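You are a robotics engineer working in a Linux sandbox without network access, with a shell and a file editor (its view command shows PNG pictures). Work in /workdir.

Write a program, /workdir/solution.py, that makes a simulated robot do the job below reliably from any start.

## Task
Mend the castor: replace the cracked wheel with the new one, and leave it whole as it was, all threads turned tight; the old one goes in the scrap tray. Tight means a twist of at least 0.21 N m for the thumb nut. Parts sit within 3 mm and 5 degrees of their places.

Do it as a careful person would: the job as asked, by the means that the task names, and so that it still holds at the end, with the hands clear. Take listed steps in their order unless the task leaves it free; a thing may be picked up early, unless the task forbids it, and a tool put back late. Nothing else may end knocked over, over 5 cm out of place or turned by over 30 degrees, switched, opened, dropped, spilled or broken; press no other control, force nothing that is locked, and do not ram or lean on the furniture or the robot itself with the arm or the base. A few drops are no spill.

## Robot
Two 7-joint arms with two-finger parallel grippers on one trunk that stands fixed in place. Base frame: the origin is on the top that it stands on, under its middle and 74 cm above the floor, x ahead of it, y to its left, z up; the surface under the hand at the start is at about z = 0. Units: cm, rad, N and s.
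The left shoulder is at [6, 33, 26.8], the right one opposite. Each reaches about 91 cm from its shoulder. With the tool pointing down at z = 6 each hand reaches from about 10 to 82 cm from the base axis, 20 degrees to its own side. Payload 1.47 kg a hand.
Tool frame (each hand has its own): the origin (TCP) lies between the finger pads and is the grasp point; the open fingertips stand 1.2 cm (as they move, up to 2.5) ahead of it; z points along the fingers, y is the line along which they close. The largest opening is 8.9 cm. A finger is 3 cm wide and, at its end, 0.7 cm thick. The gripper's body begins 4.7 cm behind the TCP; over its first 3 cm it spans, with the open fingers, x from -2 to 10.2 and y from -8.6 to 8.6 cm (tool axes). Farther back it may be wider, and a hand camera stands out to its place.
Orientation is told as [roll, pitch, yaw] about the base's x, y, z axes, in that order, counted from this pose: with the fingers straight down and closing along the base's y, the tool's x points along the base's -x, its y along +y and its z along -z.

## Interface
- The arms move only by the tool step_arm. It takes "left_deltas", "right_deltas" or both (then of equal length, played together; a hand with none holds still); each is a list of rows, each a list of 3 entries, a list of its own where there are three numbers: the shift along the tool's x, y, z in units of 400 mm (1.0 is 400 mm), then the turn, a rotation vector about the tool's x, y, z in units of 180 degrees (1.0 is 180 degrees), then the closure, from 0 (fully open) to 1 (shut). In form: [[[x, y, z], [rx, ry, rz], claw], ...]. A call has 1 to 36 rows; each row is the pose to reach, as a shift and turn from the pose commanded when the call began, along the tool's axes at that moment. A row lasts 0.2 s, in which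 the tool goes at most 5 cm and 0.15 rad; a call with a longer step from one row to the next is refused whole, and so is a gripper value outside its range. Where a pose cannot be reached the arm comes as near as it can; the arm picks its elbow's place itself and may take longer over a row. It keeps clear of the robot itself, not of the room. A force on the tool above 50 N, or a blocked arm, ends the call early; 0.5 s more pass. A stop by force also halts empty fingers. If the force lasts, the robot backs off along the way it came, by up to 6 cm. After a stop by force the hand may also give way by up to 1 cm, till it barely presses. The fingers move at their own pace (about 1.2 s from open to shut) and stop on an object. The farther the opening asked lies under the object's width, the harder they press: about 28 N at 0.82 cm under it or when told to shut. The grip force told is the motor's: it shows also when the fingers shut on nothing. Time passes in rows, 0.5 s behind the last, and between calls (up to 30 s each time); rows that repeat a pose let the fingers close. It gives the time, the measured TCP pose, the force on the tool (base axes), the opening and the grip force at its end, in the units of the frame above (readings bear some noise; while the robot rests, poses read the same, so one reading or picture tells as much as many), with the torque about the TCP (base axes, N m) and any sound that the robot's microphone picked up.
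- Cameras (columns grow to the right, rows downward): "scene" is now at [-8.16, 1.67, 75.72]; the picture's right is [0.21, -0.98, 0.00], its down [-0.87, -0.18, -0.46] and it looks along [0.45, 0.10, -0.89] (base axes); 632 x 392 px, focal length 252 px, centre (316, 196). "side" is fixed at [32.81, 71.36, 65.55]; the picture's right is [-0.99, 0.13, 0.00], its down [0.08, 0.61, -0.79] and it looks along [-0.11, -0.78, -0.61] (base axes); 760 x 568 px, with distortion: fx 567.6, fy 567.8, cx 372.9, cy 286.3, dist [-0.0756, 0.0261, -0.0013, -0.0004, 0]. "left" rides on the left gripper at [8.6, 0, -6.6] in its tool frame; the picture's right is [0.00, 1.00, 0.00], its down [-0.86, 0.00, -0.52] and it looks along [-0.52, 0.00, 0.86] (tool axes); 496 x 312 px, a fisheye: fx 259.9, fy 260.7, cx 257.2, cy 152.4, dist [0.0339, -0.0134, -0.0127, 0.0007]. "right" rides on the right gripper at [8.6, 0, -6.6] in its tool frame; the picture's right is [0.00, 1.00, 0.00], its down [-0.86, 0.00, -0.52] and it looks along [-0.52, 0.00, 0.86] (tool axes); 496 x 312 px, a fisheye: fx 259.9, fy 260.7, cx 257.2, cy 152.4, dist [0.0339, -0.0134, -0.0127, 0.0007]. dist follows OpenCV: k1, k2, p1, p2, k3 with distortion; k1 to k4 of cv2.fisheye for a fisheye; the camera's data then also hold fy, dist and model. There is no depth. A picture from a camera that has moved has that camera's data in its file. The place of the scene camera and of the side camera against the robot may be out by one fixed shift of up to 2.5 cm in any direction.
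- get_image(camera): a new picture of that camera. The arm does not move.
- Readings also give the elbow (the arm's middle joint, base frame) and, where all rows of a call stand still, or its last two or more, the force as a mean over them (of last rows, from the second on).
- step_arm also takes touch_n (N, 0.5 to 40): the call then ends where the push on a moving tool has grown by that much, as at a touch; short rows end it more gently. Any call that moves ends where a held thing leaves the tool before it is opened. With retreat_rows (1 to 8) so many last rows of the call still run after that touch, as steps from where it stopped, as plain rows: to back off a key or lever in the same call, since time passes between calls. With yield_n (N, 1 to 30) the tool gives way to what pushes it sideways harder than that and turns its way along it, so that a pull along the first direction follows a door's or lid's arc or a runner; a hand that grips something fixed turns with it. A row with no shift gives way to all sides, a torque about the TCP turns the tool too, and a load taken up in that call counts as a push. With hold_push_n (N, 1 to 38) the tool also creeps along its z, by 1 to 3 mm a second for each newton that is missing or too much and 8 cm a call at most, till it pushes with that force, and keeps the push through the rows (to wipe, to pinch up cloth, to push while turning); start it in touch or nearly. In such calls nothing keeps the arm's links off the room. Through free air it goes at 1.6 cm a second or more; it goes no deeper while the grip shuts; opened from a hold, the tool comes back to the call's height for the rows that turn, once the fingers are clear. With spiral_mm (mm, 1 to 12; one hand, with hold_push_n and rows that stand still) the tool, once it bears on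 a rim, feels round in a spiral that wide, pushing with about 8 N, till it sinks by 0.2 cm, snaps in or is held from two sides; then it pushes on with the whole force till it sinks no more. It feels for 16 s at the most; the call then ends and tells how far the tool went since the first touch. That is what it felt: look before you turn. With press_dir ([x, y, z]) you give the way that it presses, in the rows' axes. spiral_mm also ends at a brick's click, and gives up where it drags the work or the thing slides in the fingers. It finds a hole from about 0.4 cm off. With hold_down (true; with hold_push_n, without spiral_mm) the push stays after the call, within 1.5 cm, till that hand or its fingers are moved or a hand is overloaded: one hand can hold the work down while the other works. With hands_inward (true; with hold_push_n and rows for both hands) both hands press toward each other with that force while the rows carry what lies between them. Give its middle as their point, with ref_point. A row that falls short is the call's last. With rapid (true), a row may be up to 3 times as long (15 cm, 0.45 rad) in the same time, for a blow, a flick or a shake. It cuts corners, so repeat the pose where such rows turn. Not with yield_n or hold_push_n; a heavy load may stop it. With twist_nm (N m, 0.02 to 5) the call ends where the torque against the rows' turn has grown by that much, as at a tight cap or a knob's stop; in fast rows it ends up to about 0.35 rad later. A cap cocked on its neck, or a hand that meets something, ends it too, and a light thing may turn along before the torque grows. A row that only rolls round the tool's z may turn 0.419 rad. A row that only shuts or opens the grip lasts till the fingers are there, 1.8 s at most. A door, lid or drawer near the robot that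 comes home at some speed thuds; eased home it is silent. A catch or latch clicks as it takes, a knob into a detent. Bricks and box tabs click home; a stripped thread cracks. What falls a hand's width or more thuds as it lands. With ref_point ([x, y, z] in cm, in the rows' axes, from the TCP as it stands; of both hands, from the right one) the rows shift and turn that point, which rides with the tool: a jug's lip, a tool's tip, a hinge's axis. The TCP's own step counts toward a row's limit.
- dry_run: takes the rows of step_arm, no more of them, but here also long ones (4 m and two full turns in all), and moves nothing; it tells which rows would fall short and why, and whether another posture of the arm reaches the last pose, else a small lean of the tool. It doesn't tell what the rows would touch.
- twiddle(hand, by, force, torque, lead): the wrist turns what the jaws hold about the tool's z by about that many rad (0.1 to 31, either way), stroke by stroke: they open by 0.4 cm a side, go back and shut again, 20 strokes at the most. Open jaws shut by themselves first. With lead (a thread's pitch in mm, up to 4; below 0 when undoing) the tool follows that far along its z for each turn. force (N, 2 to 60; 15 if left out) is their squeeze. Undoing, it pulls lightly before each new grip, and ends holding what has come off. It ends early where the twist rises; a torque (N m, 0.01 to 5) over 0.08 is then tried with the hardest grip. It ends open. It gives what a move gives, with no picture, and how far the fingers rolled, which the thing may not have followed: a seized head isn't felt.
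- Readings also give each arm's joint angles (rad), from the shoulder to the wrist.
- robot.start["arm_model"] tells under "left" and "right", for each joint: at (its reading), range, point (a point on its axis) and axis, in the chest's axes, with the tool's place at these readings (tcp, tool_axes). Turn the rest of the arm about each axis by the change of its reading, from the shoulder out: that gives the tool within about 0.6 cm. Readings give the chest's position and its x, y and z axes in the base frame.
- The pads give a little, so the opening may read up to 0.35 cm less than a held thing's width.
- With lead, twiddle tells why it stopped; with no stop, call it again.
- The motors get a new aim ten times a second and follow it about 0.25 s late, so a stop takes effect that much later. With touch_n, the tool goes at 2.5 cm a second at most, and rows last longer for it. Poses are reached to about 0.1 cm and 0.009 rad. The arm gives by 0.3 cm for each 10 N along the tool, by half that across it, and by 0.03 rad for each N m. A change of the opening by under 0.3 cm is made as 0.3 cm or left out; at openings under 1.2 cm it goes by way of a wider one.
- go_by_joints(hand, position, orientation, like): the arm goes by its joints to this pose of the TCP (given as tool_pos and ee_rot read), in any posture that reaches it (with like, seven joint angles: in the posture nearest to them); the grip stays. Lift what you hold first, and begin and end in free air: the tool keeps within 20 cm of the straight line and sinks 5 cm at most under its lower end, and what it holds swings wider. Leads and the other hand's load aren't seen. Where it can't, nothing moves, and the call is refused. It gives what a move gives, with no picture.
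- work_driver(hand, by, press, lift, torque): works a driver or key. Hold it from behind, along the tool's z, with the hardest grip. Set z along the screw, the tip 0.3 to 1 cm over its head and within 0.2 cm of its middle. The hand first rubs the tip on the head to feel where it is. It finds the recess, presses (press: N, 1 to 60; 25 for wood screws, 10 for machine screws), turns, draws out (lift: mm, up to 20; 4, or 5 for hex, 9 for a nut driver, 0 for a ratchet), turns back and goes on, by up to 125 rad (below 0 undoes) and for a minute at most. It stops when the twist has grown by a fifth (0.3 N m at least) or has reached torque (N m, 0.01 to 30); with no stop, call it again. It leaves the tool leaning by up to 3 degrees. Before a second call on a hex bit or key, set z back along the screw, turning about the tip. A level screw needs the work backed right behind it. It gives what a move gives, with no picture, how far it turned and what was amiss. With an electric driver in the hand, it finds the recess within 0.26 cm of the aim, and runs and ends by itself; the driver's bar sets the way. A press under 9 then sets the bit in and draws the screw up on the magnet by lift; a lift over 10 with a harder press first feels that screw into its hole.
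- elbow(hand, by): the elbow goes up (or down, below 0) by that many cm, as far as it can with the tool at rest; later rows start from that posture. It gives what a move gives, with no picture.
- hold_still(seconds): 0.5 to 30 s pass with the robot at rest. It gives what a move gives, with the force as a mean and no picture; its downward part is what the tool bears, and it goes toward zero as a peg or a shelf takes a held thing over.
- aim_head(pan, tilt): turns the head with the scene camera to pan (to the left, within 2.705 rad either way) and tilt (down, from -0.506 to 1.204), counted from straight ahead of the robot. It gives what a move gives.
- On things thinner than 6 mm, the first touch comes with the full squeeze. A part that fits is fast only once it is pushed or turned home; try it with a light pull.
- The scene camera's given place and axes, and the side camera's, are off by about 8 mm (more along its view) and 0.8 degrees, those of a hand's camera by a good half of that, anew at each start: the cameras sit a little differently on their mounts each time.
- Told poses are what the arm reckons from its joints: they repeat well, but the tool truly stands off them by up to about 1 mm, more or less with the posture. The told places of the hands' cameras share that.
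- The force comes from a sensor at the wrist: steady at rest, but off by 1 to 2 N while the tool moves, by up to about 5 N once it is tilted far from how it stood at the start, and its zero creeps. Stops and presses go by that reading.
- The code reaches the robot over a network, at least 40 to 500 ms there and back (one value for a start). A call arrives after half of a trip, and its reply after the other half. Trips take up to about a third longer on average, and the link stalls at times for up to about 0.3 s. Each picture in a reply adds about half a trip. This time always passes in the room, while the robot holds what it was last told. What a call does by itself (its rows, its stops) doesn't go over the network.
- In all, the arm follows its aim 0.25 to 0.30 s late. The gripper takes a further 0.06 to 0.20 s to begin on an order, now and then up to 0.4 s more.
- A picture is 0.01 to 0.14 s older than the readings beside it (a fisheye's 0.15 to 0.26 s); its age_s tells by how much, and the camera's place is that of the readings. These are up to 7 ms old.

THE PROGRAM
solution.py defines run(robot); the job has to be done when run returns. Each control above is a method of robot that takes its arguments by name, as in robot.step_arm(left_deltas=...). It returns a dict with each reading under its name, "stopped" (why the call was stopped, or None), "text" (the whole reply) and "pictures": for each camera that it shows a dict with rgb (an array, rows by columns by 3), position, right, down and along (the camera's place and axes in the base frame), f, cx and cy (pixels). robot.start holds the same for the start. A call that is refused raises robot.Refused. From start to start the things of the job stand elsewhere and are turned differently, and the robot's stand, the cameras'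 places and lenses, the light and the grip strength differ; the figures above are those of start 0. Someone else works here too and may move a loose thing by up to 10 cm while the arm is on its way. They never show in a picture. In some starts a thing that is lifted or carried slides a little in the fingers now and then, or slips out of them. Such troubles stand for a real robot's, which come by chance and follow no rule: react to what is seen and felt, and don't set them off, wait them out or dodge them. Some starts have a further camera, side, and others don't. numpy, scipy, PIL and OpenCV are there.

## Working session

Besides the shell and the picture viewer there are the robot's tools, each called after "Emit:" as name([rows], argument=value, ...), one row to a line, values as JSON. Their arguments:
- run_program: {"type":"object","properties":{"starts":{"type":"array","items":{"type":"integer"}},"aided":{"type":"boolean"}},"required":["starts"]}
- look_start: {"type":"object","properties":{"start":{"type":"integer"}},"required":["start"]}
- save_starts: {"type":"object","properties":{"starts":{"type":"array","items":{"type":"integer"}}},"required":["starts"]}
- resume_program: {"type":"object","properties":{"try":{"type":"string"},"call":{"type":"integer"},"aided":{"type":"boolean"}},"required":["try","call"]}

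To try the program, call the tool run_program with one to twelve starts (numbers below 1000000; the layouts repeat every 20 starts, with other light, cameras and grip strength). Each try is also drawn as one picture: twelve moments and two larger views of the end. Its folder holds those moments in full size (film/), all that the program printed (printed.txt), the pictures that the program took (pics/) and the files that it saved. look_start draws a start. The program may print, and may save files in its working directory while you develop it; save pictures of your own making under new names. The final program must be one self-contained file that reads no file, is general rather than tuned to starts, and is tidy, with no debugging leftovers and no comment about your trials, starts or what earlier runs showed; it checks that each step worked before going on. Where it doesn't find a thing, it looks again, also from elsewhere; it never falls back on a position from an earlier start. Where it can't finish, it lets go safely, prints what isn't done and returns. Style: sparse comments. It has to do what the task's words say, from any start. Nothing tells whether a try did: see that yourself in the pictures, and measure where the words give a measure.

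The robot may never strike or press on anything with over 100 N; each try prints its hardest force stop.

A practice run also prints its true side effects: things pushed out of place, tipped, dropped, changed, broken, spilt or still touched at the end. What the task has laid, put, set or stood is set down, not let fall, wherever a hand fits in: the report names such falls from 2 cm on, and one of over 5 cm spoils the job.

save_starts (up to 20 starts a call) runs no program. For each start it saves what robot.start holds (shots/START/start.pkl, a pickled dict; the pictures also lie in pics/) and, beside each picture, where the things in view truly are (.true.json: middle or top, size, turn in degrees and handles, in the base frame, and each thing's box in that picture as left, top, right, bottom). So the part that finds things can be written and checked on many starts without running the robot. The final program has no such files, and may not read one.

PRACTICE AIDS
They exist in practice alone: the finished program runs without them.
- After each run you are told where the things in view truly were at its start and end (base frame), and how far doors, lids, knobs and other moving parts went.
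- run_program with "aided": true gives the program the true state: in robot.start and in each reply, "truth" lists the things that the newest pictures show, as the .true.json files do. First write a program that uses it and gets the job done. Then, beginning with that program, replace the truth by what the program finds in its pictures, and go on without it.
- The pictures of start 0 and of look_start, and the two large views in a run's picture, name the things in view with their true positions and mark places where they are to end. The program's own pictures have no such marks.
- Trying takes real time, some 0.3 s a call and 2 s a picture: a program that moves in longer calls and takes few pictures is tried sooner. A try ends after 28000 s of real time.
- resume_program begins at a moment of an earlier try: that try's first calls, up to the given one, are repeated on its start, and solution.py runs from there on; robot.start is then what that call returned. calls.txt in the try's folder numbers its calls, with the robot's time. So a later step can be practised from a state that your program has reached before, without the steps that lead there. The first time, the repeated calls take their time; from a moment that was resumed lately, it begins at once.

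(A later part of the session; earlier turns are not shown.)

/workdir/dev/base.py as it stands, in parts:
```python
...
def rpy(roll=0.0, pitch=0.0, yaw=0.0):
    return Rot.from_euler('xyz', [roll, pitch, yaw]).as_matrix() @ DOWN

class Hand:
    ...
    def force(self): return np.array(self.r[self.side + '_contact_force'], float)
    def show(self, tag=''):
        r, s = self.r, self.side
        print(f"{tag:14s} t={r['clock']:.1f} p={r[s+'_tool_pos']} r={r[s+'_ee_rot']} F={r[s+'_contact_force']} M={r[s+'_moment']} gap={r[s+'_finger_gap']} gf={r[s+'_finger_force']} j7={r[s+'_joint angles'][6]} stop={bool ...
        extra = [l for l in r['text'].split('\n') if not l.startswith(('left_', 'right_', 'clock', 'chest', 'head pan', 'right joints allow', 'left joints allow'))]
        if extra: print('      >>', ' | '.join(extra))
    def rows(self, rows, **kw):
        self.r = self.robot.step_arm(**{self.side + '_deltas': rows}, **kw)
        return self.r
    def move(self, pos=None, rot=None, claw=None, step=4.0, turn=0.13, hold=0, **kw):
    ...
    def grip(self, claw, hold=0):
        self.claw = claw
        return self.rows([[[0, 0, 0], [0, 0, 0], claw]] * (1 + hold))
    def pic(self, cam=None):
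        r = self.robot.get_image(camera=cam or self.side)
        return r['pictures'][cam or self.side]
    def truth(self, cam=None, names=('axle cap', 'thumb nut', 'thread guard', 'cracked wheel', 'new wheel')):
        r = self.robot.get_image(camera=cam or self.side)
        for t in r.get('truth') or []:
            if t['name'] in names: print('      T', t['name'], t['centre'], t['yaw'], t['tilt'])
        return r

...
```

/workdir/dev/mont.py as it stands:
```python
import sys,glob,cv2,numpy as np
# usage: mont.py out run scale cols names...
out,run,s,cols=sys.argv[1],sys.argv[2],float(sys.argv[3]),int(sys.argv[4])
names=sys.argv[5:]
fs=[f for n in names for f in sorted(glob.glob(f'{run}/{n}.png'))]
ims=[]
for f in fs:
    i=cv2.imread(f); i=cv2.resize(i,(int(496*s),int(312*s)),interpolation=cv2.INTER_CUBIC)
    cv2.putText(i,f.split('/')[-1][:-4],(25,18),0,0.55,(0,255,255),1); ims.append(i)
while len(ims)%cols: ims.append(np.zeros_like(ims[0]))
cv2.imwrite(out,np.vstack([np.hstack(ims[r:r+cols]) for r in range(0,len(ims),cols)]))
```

View /tmp/a.png

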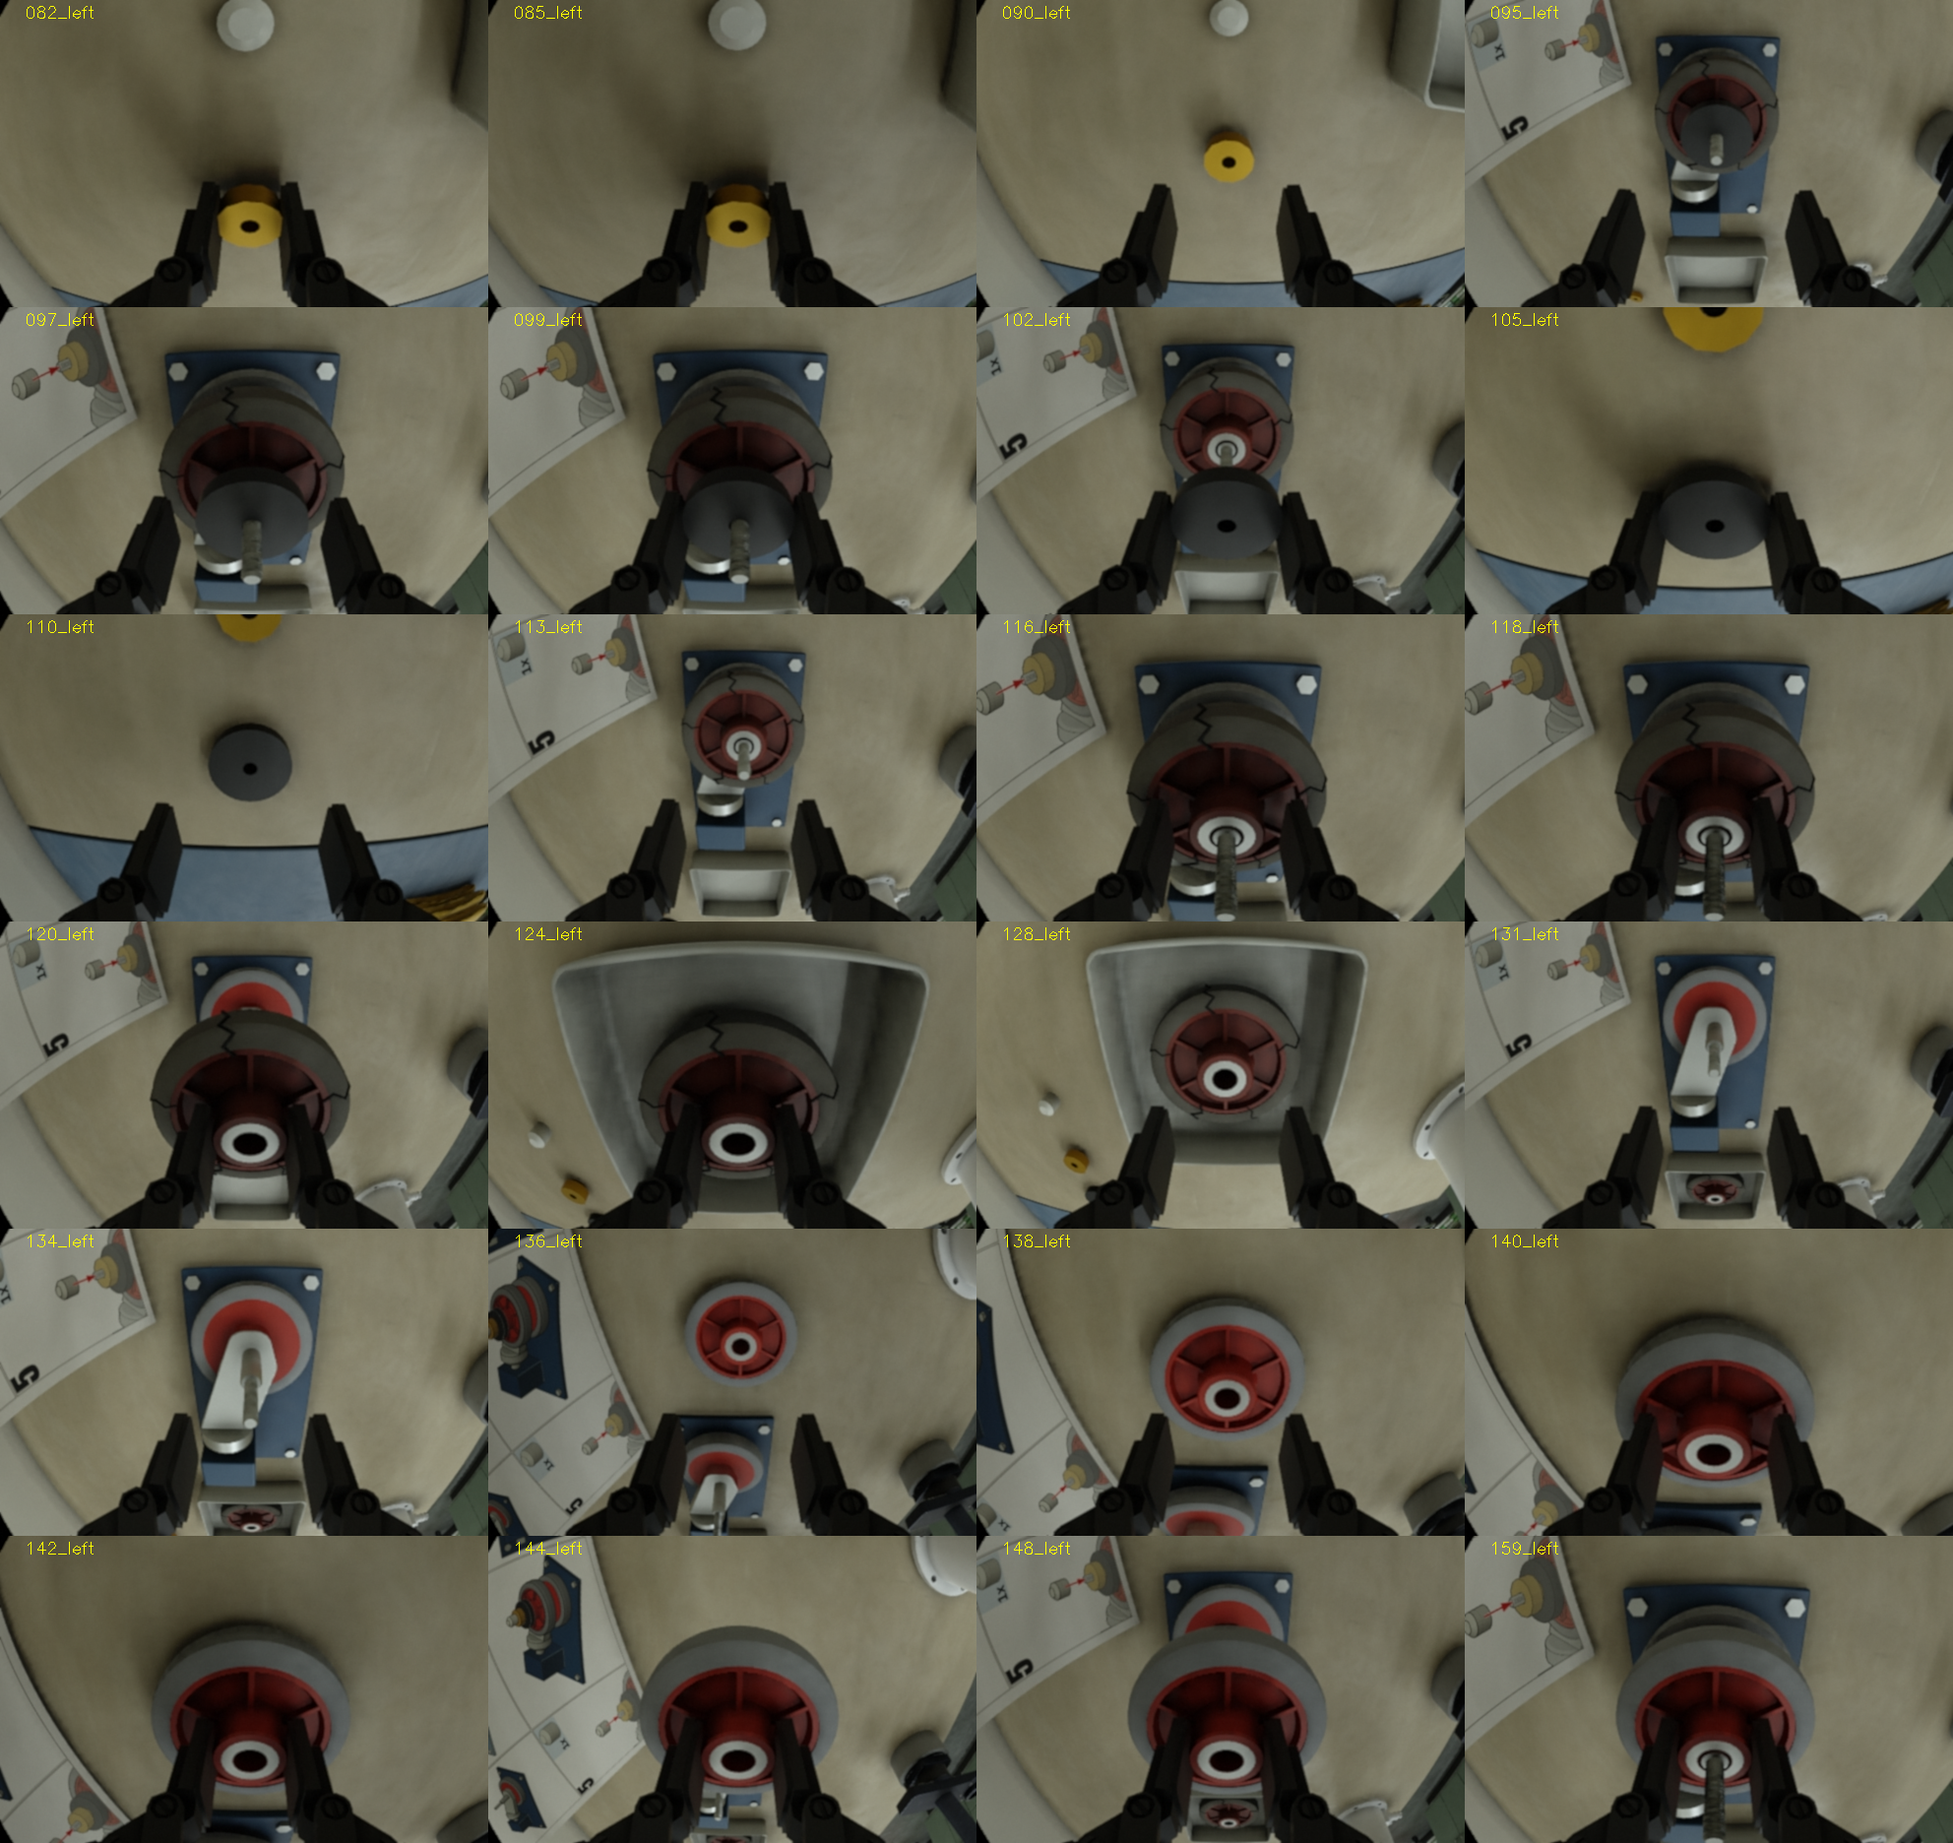

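```bash
cd /workdir; cat > dev/ex10.py <<'EOF'

def run(robot):
    L = Hand(robot, 'left', robot.start)
    A = np.array([32.9, -4.9, 0]); Y = rpy(0, 0, np.pi / 2)
    def up(z): return np.array([0, 0, z])
    for k in range(22):
        L.rows([[[0, 0, 0], [0, 0, 0.04 / np.pi], 1.0]] * 3); L.show(f'tight {k}')
        if k % 3 == 2: L.truth(names=('thumb nut',))
    L.grip(0.5); L.truth(names=('thumb nut',))
    S = np.array([50, 30, 0])
    L.move(A + up(18), Y, claw=0.55)
    L.move(S + up(18), Y); L.pic(); L.move(S + up(7), Y); L.pic()
    L.move(S + up(2.8), Y, step=1); L.move(S + up(2.8), Y); L.pic()
    L.grip(1.0); L.show('grip'); L.pic()
    L.move(S + up(18), Y, step=2); L.move(A + up(18), Y, step=2); L.move(A + up(16.3), Y); L.move(A + up(16.3), Y)
    L.show('over'); L.truth(names=('axle cap',))
    L.move(A + up(14), Y, step=0.1, touch_n=2); L.show('cap touch'); L.truth(names=('axle cap',))
    for k in range(14):
        L.rows([[[0, 0, 0.1 / 40], [0, 0, 0], 1.0]] * 3); L.show(f'push {k}')
        if L.force[2] > 36: break
    L.truth(names=('axle cap',))
EOF
cat dev/base.py dev/ex10.py > solution.py
```

```text
(no output)
```

Emit:
resume_program(try="010_start0", call=194, aided=true)

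```text
start 0: the program ran to its end; ended at 518 s after 63 calls; force stops 0; side effects: castor cap is still touched; picture: runs/011_start0/film.png
truly, at the start (base frame, cm): new wheel middle [30.7, -20.9, 1.8], turned 149.0 degrees; thread guard middle [32.9, -4.9, 9.6], turned -90.0 degrees; thumb nut middle [32.9, -4.9, 10.9], turned -90.0 degrees; axle cap middle [32.9, -4.9, 12.8], turned -90.0 degrees; cracked wheel middle [32.9, -4.9, 7.2], turned -90.0 degrees; castor scrap top [32.9, 25.1, 0.4], turned -90.0 degrees; leaflet middle [55.0, -25.1, 13.3], turned -80.0 degrees; scrap tray middle [32.9, 25.1, 2.0], turned -90.0 degrees
truly, at the end (base frame, cm): new wheel middle [32.9, -4.9, 7.2], turned 154.0 degrees; thread guard middle [33.0, -4.9, 9.6], turned -90.0 degrees; thumb nut middle [32.9, -4.9, 10.9], turned -119.0 degrees; axle cap middle [32.9, -5.0, 12.9], turned -89.0 degrees; cracked wheel middle [33.0, 24.9, 2.2], turned -90.0 degrees; castor scrap top [32.9, 25.1, 0.4], turned -90.0 degrees; leaflet middle [55.0, -25.1, 13.3], turned -80.0 degrees; scrap tray middle [32.9, 25.1, 2.0], turned -90.0 degrees
0 1
cap touch      t=498.0 p=[32.87, -4.91, 14.83] r=[0.0, 0.002, 1.571] F=[0.3, 0.5, 0.4] M=[-0.08, 0.04, 0.02] gap=1.8 gf=28.1 j7=-0.576 stop=True
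      >> stopped in row 18 (left hand): the force on the tool changed by as much as was asked; the commanded pose now lies on the row's line, as far along as the tool got
      T axle cap [32.9, -4.9, 12.9] -90.0 1
push 0         t=499.6 p=[32.88, -4.93, 14.83] r=[0.0, 0.004, 1.571] F=[0.6, 0.5, 2.6] M=[-0.09, 0.05, 0.01] gap=1.8 gf=28.2 j7=-0.574 stop=False
push 1         t=501.0 p=[32.9, -4.94, 14.82] r=[-0.002, 0.002, 1.571] F=[-0.1, 1.3, 4.7] M=[-0.03, 0.07, 0.02] gap=1.8 gf=28.3 j7=-0.574 stop=False
push 2         t=502.4 p=[32.92, -4.94, 14.82] r=[0.0, 0.002, 1.571] F=[-1.1, 2.8, 7.1] M=[-0.03, 0.09, 0.02] gap=1.8 gf=28.0 j7=-0.574 stop=False
push 3         t=503.8 p=[32.92, -4.93, 14.82] r=[-0.002, 0.004, 1.571] F=[-0.9, 1.6, 8.2] M=[-0.04, 0.08, 0.02] gap=1.8 gf=27.7 j7=-0.576 stop=False
push 4         t=505.1 p=[32.94, -4.93, 14.8] r=[-0.002, 0.002, 1.571] F=[-2.4, 4.3, 11.1] M=[0.02, 0.12, 0.02] gap=1.8 gf=27.9 j7=-0.572 stop=False
push 5         t=506.5 p=[32.94, -4.92, 14.79] r=[-0.002, 0.004, 1.571] F=[-2.5, 3.4, 12.3] M=[-0.01, 0.1, 0.02] gap=1.8 gf=28.0 j7=-0.574 stop=False
push 6         t=507.9 p=[32.94, -4.92, 14.79] r=[-0.002, 0.004, 1.571] F=[-2.9, 4.2, 14.3] M=[0.0, 0.13, 0.01] gap=1.8 gf=28.1 j7=-0.574 stop=False
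push 7         t=509.3 p=[32.94, -4.92, 14.79] r=[-0.004, 0.004, 1.571] F=[-3.7, 5.1, 16.4] M=[0.04, 0.14, 0.01] gap=1.8 gf=28.2 j7=-0.574 stop=False
push 8         t=510.6 p=[32.94, -4.92, 14.79] r=[-0.004, 0.004, 1.571] F=[-4.4, 6.1, 18.5] M=[0.06, 0.14, 0.02] gap=1.8 gf=27.9 j7=-0.574 stop=False
push 9         t=512.0 p=[32.95, -4.92, 14.78] r=[-0.004, 0.004, 1.571] F=[-5.0, 7.0, 20.5] M=[0.05, 0.18, 0.02] gap=1.8 gf=28.3 j7=-0.574 stop=False
push 10        t=513.4 p=[32.94, -4.93, 14.76] r=[-0.004, 0.004, 1.569] F=[-5.6, 7.7, 22.4] M=[0.07, 0.21, 0.01] gap=1.8 gf=27.7 j7=-0.574 stop=False
push 11        t=514.8 p=[32.94, -4.99, 14.68] r=[-0.003, -0.002, 1.569] F=[-5.7, 8.1, 22.5] M=[0.08, 0.21, 0.03] gap=1.8 gf=28.2 j7=-0.565 stop=False
push 12        t=516.1 p=[32.91, -5.02, 14.59] r=[-0.005, -0.002, 1.569] F=[-5.8, 7.5, 22.6] M=[0.09, 0.18, 0.03] gap=1.8 gf=28.2 j7=-0.564 stop=False
push 13        t=517.5 p=[32.91, -5.02, 14.59] r=[-0.005, -0.002, 1.569] F=[-5.6, 7.6, 22.6] M=[0.09, 0.2, 0.03] gap=1.8 gf=27.9 j7=-0.564 stop=False
      T axle cap [32.9, -5.0, 12.9] -89.0 1
```

```bash
cd /workdir; cat runs/011_start0/printed.txt | cut -c1-170; tail -1 runs/011_start0/calls.txt
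```

```text
tight 0        t=436.1 p=[32.88, -4.9, 12.74] r=[0.0, 0.0, 1.466] F=[-0.3, -0.2, 0.1] M=[-0.09, 0.04, 0.52] gap=2.84 gf=28.0 j7=-0.658 stop=False
tight 1        t=437.4 p=[32.88, -4.89, 12.73] r=[0.0, 0.0, 1.428] F=[0.3, 0.2, 0.0] M=[-0.09, 0.01, 0.42] gap=2.87 gf=27.4 j7=-0.698 stop=False
tight 2        t=439.6 p=[32.92, -4.82, 12.7] r=[0.0, -0.002, 1.384] F=[0.9, 1.6, 0.1] M=[-0.04, 0.08, 0.37] gap=2.87 gf=27.9 j7=-0.742 stop=False
      T thumb nut [32.9, -4.9, 10.9] -115.0 0
tight 3        t=441.3 p=[32.91, -4.87, 12.7] r=[0.0, -0.002, 1.346] F=[0.1, 0.7, 0.1] M=[-0.02, 0.08, 0.39] gap=2.93 gf=27.4 j7=-0.777 stop=False
tight 4        t=442.7 p=[32.91, -4.9, 12.72] r=[0.0, 0.0, 1.3] F=[0.6, -0.9, 0.0] M=[-0.14, 0.01, 0.33] gap=2.96 gf=28.2 j7=-0.82 stop=False
tight 5        t=444.1 p=[32.92, -4.86, 12.72] r=[0.0, -0.002, 1.265] F=[0.5, 1.2, 0.2] M=[-0.03, 0.08, 0.35] gap=2.96 gf=27.4 j7=-0.857 stop=False
      T thumb nut [32.9, -4.9, 10.9] -115.0 0
tight 6        t=445.8 p=[32.91, -4.89, 12.72] r=[0.0, 0.0, 1.225] F=[0.2, -0.6, 0.2] M=[-0.1, -0.01, 0.33] gap=2.96 gf=28.1 j7=-0.897 stop=False
tight 7        t=447.1 p=[32.92, -4.85, 12.72] r=[0.0, 0.0, 1.183] F=[0.8, 1.2, 0.1] M=[-0.03, 0.06, 0.29] gap=2.96 gf=27.7 j7=-0.939 stop=False
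tight 8        t=448.5 p=[32.92, -4.85, 12.71] r=[0.0, -0.002, 1.143] F=[0.9, 0.3, 0.1] M=[-0.03, 0.05, 0.28] gap=2.99 gf=27.3 j7=-0.977 stop=False
      T thumb nut [32.9, -4.9, 10.9] -116.0 0
tight 9        t=450.2 p=[32.93, -4.83, 12.71] r=[-0.002, -0.003, 1.103] F=[2.7, 2.3, 0.1] M=[-0.05, 0.02, 0.23] gap=2.99 gf=28.0 j7=-1.018 stop=False
tight 10       t=451.6 p=[32.91, -4.89, 12.71] r=[-0.002, -0.005, 1.061] F=[2.1, 2.0, 0.0] M=[-0.01, 0.0, 0.22] gap=2.96 gf=27.3 j7=-1.052 stop=False
tight 11       t=452.9 p=[32.9, -4.91, 12.72] r=[-0.002, -0.005, 1.021] F=[0.4, -0.1, 0.2] M=[-0.05, 0.04, 0.16] gap=2.96 gf=27.9 j7=-1.091 stop=False
      T thumb nut [32.9, -4.9, 10.9] -116.0 0
tight 12       t=454.6 p=[32.93, -4.87, 12.72] r=[-0.002, -0.005, 0.981] F=[1.3, 1.1, 0.1] M=[-0.05, 0.04, 0.14] gap=2.96 gf=28.1 j7=-1.133 stop=False
tight 13       t=456.0 p=[32.94, -4.86, 12.72] r=[0.0, -0.005, 0.939] F=[1.2, 0.7, 0.2] M=[-0.03, 0.04, 0.1] gap=2.93 gf=28.3 j7=-1.175 stop=False
tight 14       t=457.4 p=[32.96, -4.87, 12.72] r=[0.0, -0.007, 0.897] F=[3.2, 0.7, 0.2] M=[-0.02, 0.03, 0.1] gap=2.93 gf=27.7 j7=-1.215 stop=False
      T thumb nut [32.9, -4.9, 10.9] -116.0 0
tight 15       t=459.1 p=[32.96, -4.87, 12.72] r=[-0.002, -0.007, 0.853] F=[3.1, 0.6, 0.1] M=[-0.07, 0.03, 0.01] gap=2.87 gf=28.0 j7=-1.257 stop=False
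tight 16       t=460.5 p=[32.95, -4.89, 12.72] r=[-0.002, -0.005, 0.814] F=[3.4, 0.2, 0.1] M=[-0.01, 0.06, -0.06] gap=2.84 gf=28.2 j7=-1.299 stop=False
tight 17       t=461.8 p=[32.91, -4.92, 12.73] r=[-0.002, -0.007, 0.775] F=[1.1, 0.8, 0.1] M=[-0.08, 0.01, -0.06] gap=2.81 gf=27.3 j7=-1.333 stop=False
      T thumb nut [32.9, -4.9, 10.9] -116.0 0
tight 18       t=463.5 p=[32.93, -4.91, 12.73] r=[-0.002, -0.005, 0.745] F=[1.1, 0.6, 0.1] M=[-0.06, 0.08, 0.28] gap=2.75 gf=28.4 j7=-1.365 stop=False
tight 19       t=464.9 p=[32.95, -4.89, 12.73] r=[0.0, -0.005, 0.709] F=[0.6, -0.1, 0.3] M=[-0.06, 0.02, 0.47] gap=2.75 gf=27.7 j7=-1.401 stop=False
tight 20       t=466.3 p=[32.94, -4.9, 12.73] r=[-0.002, -0.007, 0.67] F=[2.8, -0.7, 0.0] M=[-0.02, 0.0, 0.61] gap=2.81 gf=28.0 j7=-1.438 stop=False
      T thumb nut [32.9, -4.9, 10.9] -117.0 0
tight 21       t=468.0 p=[32.95, -4.9, 12.73] r=[-0.002, -0.005, 0.634] F=[0.9, -0.2, 0.1] M=[-0.02, 0.05, 0.61] gap=2.81 gf=27.8 j7=-1.475 stop=False
      T thumb nut [32.9, -4.9, 10.9] -119.0 0
grip           t=483.9 p=[49.94, 30.0, 2.83] r=[-0.004, -0.007, 1.571] F=[0.2, 0.4, -0.1] M=[-0.05, 0.02, 0.02] gap=1.8 gf=27.8 j7=-1.482 stop=False
over           t=493.4 p=[33.0, -4.87, 16.31] r=[0.0, 0.004, 1.571] F=[0.3, 0.6, 0.1] M=[-0.09, 0.04, 0.02] gap=1.8 gf=27.9 j7=-0.59 stop=False
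      T axle cap [33.0, -4.9, 14.4] -90.0 1
cap touch      t=498.0 p=[32.87, -4.91, 14.83] r=[0.0, 0.002, 1.571] F=[0.3, 0.5, 0.4] M=[-0.08, 0.04, 0.02] gap=1.8 gf=28.1 j7=-0.576 stop=True
      >> stopped in row 18 (left hand): the force on the tool changed by as much as was asked; the commanded pose now lies on the row's line, as far along as the tool got
      T axle cap [32.9, -4.9, 12.9] -90.0 1
push 0         t=499.6 p=[32.88, -4.93, 14.83] r=[0.0, 0.004, 1.571] F=[0.6, 0.5, 2.6] M=[-0.09, 0.05, 0.01] gap=1.8 gf=28.2 j7=-0.574 stop=False
push 1         t=501.0 p=[32.9, -4.94, 14.82] r=[-0.002, 0.002, 1.571] F=[-0.1, 1.3, 4.7] M=[-0.03, 0.07, 0.02] gap=1.8 gf=28.3 j7=-0.574 stop=False
push 2         t=502.4 p=[32.92, -4.94, 14.82] r=[0.0, 0.002, 1.571] F=[-1.1, 2.8, 7.1] M=[-0.03, 0.09, 0.02] gap=1.8 gf=28.0 j7=-0.574 stop=False
push 3         t=503.8 p=[32.92, -4.93, 14.82] r=[-0.002, 0.004, 1.571] F=[-0.9, 1.6, 8.2] M=[-0.04, 0.08, 0.02] gap=1.8 gf=27.7 j7=-0.576 stop=False
push 4         t=505.1 p=[32.94, -4.93, 14.8] r=[-0.002, 0.002, 1.571] F=[-2.4, 4.3, 11.1] M=[0.02, 0.12, 0.02] gap=1.8 gf=27.9 j7=-0.572 stop=False
push 5         t=506.5 p=[32.94, -4.92, 14.79] r=[-0.002, 0.004, 1.571] F=[-2.5, 3.4, 12.3] M=[-0.01, 0.1, 0.02] gap=1.8 gf=28.0 j7=-0.574 stop=False
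push 6         t=507.9 p=[32.94, -4.92, 14.79] r=[-0.002, 0.004, 1.571] F=[-2.9, 4.2, 14.3] M=[0.0, 0.13, 0.01] gap=1.8 gf=28.1 j7=-0.574 stop=False
push 7         t=509.3 p=[32.94, -4.92, 14.79] r=[-0.004, 0.004, 1.571] F=[-3.7, 5.1, 16.4] M=[0.04, 0.14, 0.01] gap=1.8 gf=28.2 j7=-0.574 stop=False
push 8         t=510.6 p=[32.94, -4.92, 14.79] r=[-0.004, 0.004, 1.571] F=[-4.4, 6.1, 18.5] M=[0.06, 0.14, 0.02] gap=1.8 gf=27.9 j7=-0.574 stop=False
push 9         t=512.0 p=[32.95, -4.92, 14.78] r=[-0.004, 0.004, 1.571] F=[-5.0, 7.0, 20.5] M=[0.05, 0.18, 0.02] gap=1.8 gf=28.3 j7=-0.574 stop=False
push 10        t=513.4 p=[32.94, -4.93, 14.76] r=[-0.004, 0.004, 1.569] F=[-5.6, 7.7, 22.4] M=[0.07, 0.21, 0.01] gap=1.8 gf=27.7 j7=-0.574 stop=False
push 11        t=514.8 p=[32.94, -4.99, 14.68] r=[-0.003, -0.002, 1.569] F=[-5.7, 8.1, 22.5] M=[0.08, 0.21, 0.03] gap=1.8 gf=28.2 j7=-0.565 stop=False
push 12        t=516.1 p=[32.91, -5.02, 14.59] r=[-0.005, -0.002, 1.569] F=[-5.8, 7.5, 22.6] M=[0.09, 0.18, 0.03] gap=1.8 gf=28.2 j7=-0.564 stop=False
push 13        t=517.5 p=[32.91, -5.02, 14.59] r=[-0.005, -0.002, 1.569] F=[-5.6, 7.6, 22.6] M=[0.09, 0.2, 0.03] gap=1.8 gf=27.9 j7=-0.564 stop=False
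      T axle cap [32.9, -5.0, 12.9] -89.0 1
257 517.7 s get_image
```

```bash
cd /workdir; cat > dev/ex11.py <<'EOF'

def run(robot):
    L = Hand(robot, 'left', robot.start)
    A = np.array([32.9, -4.9, 0]); Y = rpy(0, 0, np.pi / 2)
    def up(z): return np.array([0, 0, z])
    L.rows([[[0, 0, -0.75 / 40], [0, 0, 0], 1.0]]); L.show('relax')
    L.grip(0.55); L.move(A + up(17.2), Y); L.truth(names=('axle cap',))
    L.grip(1.0); L.move(A + up(17), Y)
    L.move(A + up(15.5), Y, step=0.1, touch_n=2); L.show('cap touch'); L.truth(names=('axle cap',))
    for k in range(20):
        L.rows([[[0, 0, 0.1 / 40], [0, 0, 0], 1.0]] * 3); L.show(f'push {k}')
        if L.force[2] > 40 or 'heard' in L.r['text']: break
    L.truth(names=('axle cap',))
    L.move(A + up(22), Y); L.truth(names=('axle cap',))
    R = Hand(robot, 'right', L.r)
    L.move([40, 10, 35], Y, claw=0.3)
    L.pic('side')
    r = robot.go_by_joints(hand='right', position=[40, -8, 35], orientation=[0, -1.2, 1.57])
    R = Hand(robot, 'right', r); R.show(); R.pic()
EOF
cat dev/base.py dev/ex11.py > solution.py
```

```text
(no output)
```

Emit:
resume_program(try="011_start0", call=257, aided=true)

```text
start 0: the program ran to its end; ended at 555 s after 28 calls; force stops 0; side effects: none; picture: runs/012_start0/film.png
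truly, at the start (base frame, cm): new wheel middle [30.7, -20.9, 1.8], turned 149.0 degrees; thread guard middle [32.9, -4.9, 9.6], turned -90.0 degrees; thumb nut middle [32.9, -4.9, 10.9], turned -90.0 degrees; axle cap middle [32.9, -4.9, 12.8], turned -90.0 degrees; cracked wheel middle [32.9, -4.9, 7.2], turned -90.0 degrees; castor scrap top [32.9, 25.1, 0.4], turned -90.0 degrees; leaflet middle [55.0, -25.1, 13.3], turned -80.0 degrees; scrap tray middle [32.9, 25.1, 2.0], turned -90.0 degrees
truly, at the end (base frame, cm): new wheel middle [32.9, -4.9, 7.2], turned 154.0 degrees; thread guard middle [33.0, -4.9, 9.6], turned -90.0 degrees; thumb nut middle [32.9, -4.9, 10.9], turned -119.0 degrees; axle cap middle [32.9, -4.9, 12.8], turned -89.0 degrees; cracked wheel middle [33.0, 24.9, 2.2], turned -90.0 degrees; castor scrap top [32.9, 25.1, 0.4], turned -90.0 degrees; leaflet middle [55.0, -25.1, 13.3], turned -80.0 degrees; scrap tray middle [32.9, 25.1, 2.0], turned -90.0 degrees
F=[0.3, 0.7, 0.6] M=[-0.1, 0.04, 0.03] gap=0.0 gf=21.6 j7=-0.579 stop=True
      >> stopped in row 11 (left hand): the force on the tool changed by as much as was asked; the commanded pose now lies on the row's line, as far along as the tool got
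      T axle cap [32.9, -4.9, 12.9] -89.0 0
push 0         t=529.2 p=[32.92, -4.95, 16.22] r=[-0.002, -0.004, 1.571] F=[0.2, 0.7, 2.6] M=[-0.07, 0.05, 0.03] gap=0.0 gf=22.0 j7=-0.579 stop=False
push 1         t=530.6 p=[32.92, -4.96, 16.22] r=[-0.002, -0.005, 1.571] F=[-0.6, 1.7, 4.6] M=[-0.06, 0.06, 0.03] gap=0.0 gf=21.6 j7=-0.579 stop=False
push 2         t=531.9 p=[32.93, -4.97, 16.21] r=[-0.002, -0.005, 1.569] F=[-1.1, 2.6, 6.7] M=[-0.04, 0.1, 0.03] gap=0.0 gf=21.9 j7=-0.578 stop=False
push 3         t=533.3 p=[32.93, -4.98, 16.21] r=[-0.002, -0.005, 1.569] F=[-1.9, 3.4, 8.7] M=[0.01, 0.1, 0.03] gap=0.0 gf=22.4 j7=-0.578 stop=False
push 4         t=534.7 p=[32.93, -4.97, 16.2] r=[-0.004, -0.003, 1.569] F=[-2.0, 2.8, 10.1] M=[-0.01, 0.1, 0.03] gap=0.0 gf=22.0 j7=-0.579 stop=False
push 5         t=536.1 p=[32.95, -4.99, 16.2] r=[-0.002, -0.005, 1.569] F=[-3.0, 4.9, 12.6] M=[0.05, 0.15, 0.02] gap=0.0 gf=22.0 j7=-0.578 stop=False
push 6         t=537.4 p=[32.95, -4.98, 16.19] r=[-0.004, -0.003, 1.569] F=[-3.2, 4.3, 14.1] M=[0.06, 0.16, 0.03] gap=0.0 gf=21.4 j7=-0.579 stop=False
push 7         t=538.8 p=[32.95, -4.99, 16.19] r=[-0.004, -0.003, 1.569] F=[-3.8, 5.0, 15.9] M=[0.07, 0.16, 0.03] gap=0.0 gf=22.2 j7=-0.578 stop=False
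push 8         t=540.2 p=[32.96, -4.99, 16.18] r=[-0.004, -0.003, 1.569] F=[-4.2, 5.8, 17.9] M=[0.09, 0.19, 0.03] gap=0.0 gf=22.2 j7=-0.578 stop=False
push 9         t=541.5 p=[32.95, -5.01, 16.21] r=[-0.004, -0.003, 1.569] F=[-4.2, 5.7, 17.7] M=[0.1, 0.17, 0.03] gap=0.0 gf=22.2 j7=-0.578 stop=False
push 10        t=542.9 p=[32.96, -5.04, 16.19] r=[-0.005, -0.003, 1.569] F=[-3.7, 6.6, 19.6] M=[0.14, 0.18, 0.03] gap=0.0 gf=21.9 j7=-0.576 stop=False
push 11        t=544.3 p=[32.98, -5.04, 16.18] r=[-0.005, -0.003, 1.569] F=[-3.6, 6.9, 20.9] M=[0.16, 0.18, 0.03] gap=0.0 gf=21.5 j7=-0.574 stop=False
push 12        t=545.7 p=[33.06, -5.16, 16.1] r=[-0.009, -0.002, 1.569] F=[-2.8, 5.0, 20.7] M=[0.12, 0.16, 0.02] gap=0.0 gf=21.7 j7=-0.572 stop=False
      >> heard: snap
      T axle cap [32.9, -4.9, 12.8] -89.0 2
      T axle cap [32.9, -4.9, 12.8] -89.0 0
               t=554.9 p=[39.98, -8.0, 34.97] r=[0.002, -1.202, 1.566] F=[0.0, 0.2, 0.7] M=[-0.08, 0.04, 0.1] gap=8.87 gf=0.0 j7=1.152 stop=False
```

```bash
cd /workdir; cat runs/012_start0/printed.txt | cut -c1-170; ls runs/012_start0/pics/*.png; python3 dev/mont.py /tmp/a.png runs/012_start0/pics 1.3 3 '*_left' '*_right' '*_side'
```

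```text
relax          t=518.8 p=[32.93, -4.99, 14.6] r=[-0.002, -0.002, 1.571] F=[-1.4, 2.1, 8.5] M=[-0.05, 0.11, 0.03] gap=1.8 gf=27.4 j7=-0.565 stop=False
      T axle cap [32.9, -4.9, 12.9] -89.0 0
cap touch      t=527.5 p=[32.91, -4.94, 16.23] r=[0.0, -0.005, 1.571] F=[0.3, 0.7, 0.6] M=[-0.1, 0.04, 0.03] gap=0.0 gf=21.6 j7=-0.579 stop=True
      >> stopped in row 11 (left hand): the force on the tool changed by as much as was asked; the commanded pose now lies on the row's line, as far along as the tool got
      T axle cap [32.9, -4.9, 12.9] -89.0 0
push 0         t=529.2 p=[32.92, -4.95, 16.22] r=[-0.002, -0.004, 1.571] F=[0.2, 0.7, 2.6] M=[-0.07, 0.05, 0.03] gap=0.0 gf=22.0 j7=-0.579 stop=False
push 1         t=530.6 p=[32.92, -4.96, 16.22] r=[-0.002, -0.005, 1.571] F=[-0.6, 1.7, 4.6] M=[-0.06, 0.06, 0.03] gap=0.0 gf=21.6 j7=-0.579 stop=False
push 2         t=531.9 p=[32.93, -4.97, 16.21] r=[-0.002, -0.005, 1.569] F=[-1.1, 2.6, 6.7] M=[-0.04, 0.1, 0.03] gap=0.0 gf=21.9 j7=-0.578 stop=False
push 3         t=533.3 p=[32.93, -4.98, 16.21] r=[-0.002, -0.005, 1.569] F=[-1.9, 3.4, 8.7] M=[0.01, 0.1, 0.03] gap=0.0 gf=22.4 j7=-0.578 stop=False
push 4         t=534.7 p=[32.93, -4.97, 16.2] r=[-0.004, -0.003, 1.569] F=[-2.0, 2.8, 10.1] M=[-0.01, 0.1, 0.03] gap=0.0 gf=22.0 j7=-0.579 stop=False
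push 5         t=536.1 p=[32.95, -4.99, 16.2] r=[-0.002, -0.005, 1.569] F=[-3.0, 4.9, 12.6] M=[0.05, 0.15, 0.02] gap=0.0 gf=22.0 j7=-0.578 stop=False
push 6         t=537.4 p=[32.95, -4.98, 16.19] r=[-0.004, -0.003, 1.569] F=[-3.2, 4.3, 14.1] M=[0.06, 0.16, 0.03] gap=0.0 gf=21.4 j7=-0.579 stop=False
push 7         t=538.8 p=[32.95, -4.99, 16.19] r=[-0.004, -0.003, 1.569] F=[-3.8, 5.0, 15.9] M=[0.07, 0.16, 0.03] gap=0.0 gf=22.2 j7=-0.578 stop=False
push 8         t=540.2 p=[32.96, -4.99, 16.18] r=[-0.004, -0.003, 1.569] F=[-4.2, 5.8, 17.9] M=[0.09, 0.19, 0.03] gap=0.0 gf=22.2 j7=-0.578 stop=False
push 9         t=541.5 p=[32.95, -5.01, 16.21] r=[-0.004, -0.003, 1.569] F=[-4.2, 5.7, 17.7] M=[0.1, 0.17, 0.03] gap=0.0 gf=22.2 j7=-0.578 stop=False
push 10        t=542.9 p=[32.96, -5.04, 16.19] r=[-0.005, -0.003, 1.569] F=[-3.7, 6.6, 19.6] M=[0.14, 0.18, 0.03] gap=0.0 gf=21.9 j7=-0.576 stop=False
push 11        t=544.3 p=[32.98, -5.04, 16.18] r=[-0.005, -0.003, 1.569] F=[-3.6, 6.9, 20.9] M=[0.16, 0.18, 0.03] gap=0.0 gf=21.5 j7=-0.574 stop=False
push 12        t=545.7 p=[33.06, -5.16, 16.1] r=[-0.009, -0.002, 1.569] F=[-2.8, 5.0, 20.7] M=[0.12, 0.16, 0.02] gap=0.0 gf=21.7 j7=-0.572 stop=False
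      >> heard: snap
      T axle cap [32.9, -4.9, 12.8] -89.0 2
      T axle cap [32.9, -4.9, 12.8] -89.0 0
               t=554.9 p=[39.98, -8.0, 34.97] r=[0.002, -1.202, 1.566] F=[0.0, 0.2, 0.7] M=[-0.08, 0.04, 0.1] gap=8.87 gf=0.0 j7=1.152 stop=False
runs/012_start0/pics/300_left.png
runs/012_start0/pics/304_left.png
runs/012_start0/pics/308_left.png
runs/012_start0/pics/323_left.png
runs/012_start0/pics/325_left.png
runs/012_start0/pics/327_side.png
runs/012_start0/pics/329_right.png
```

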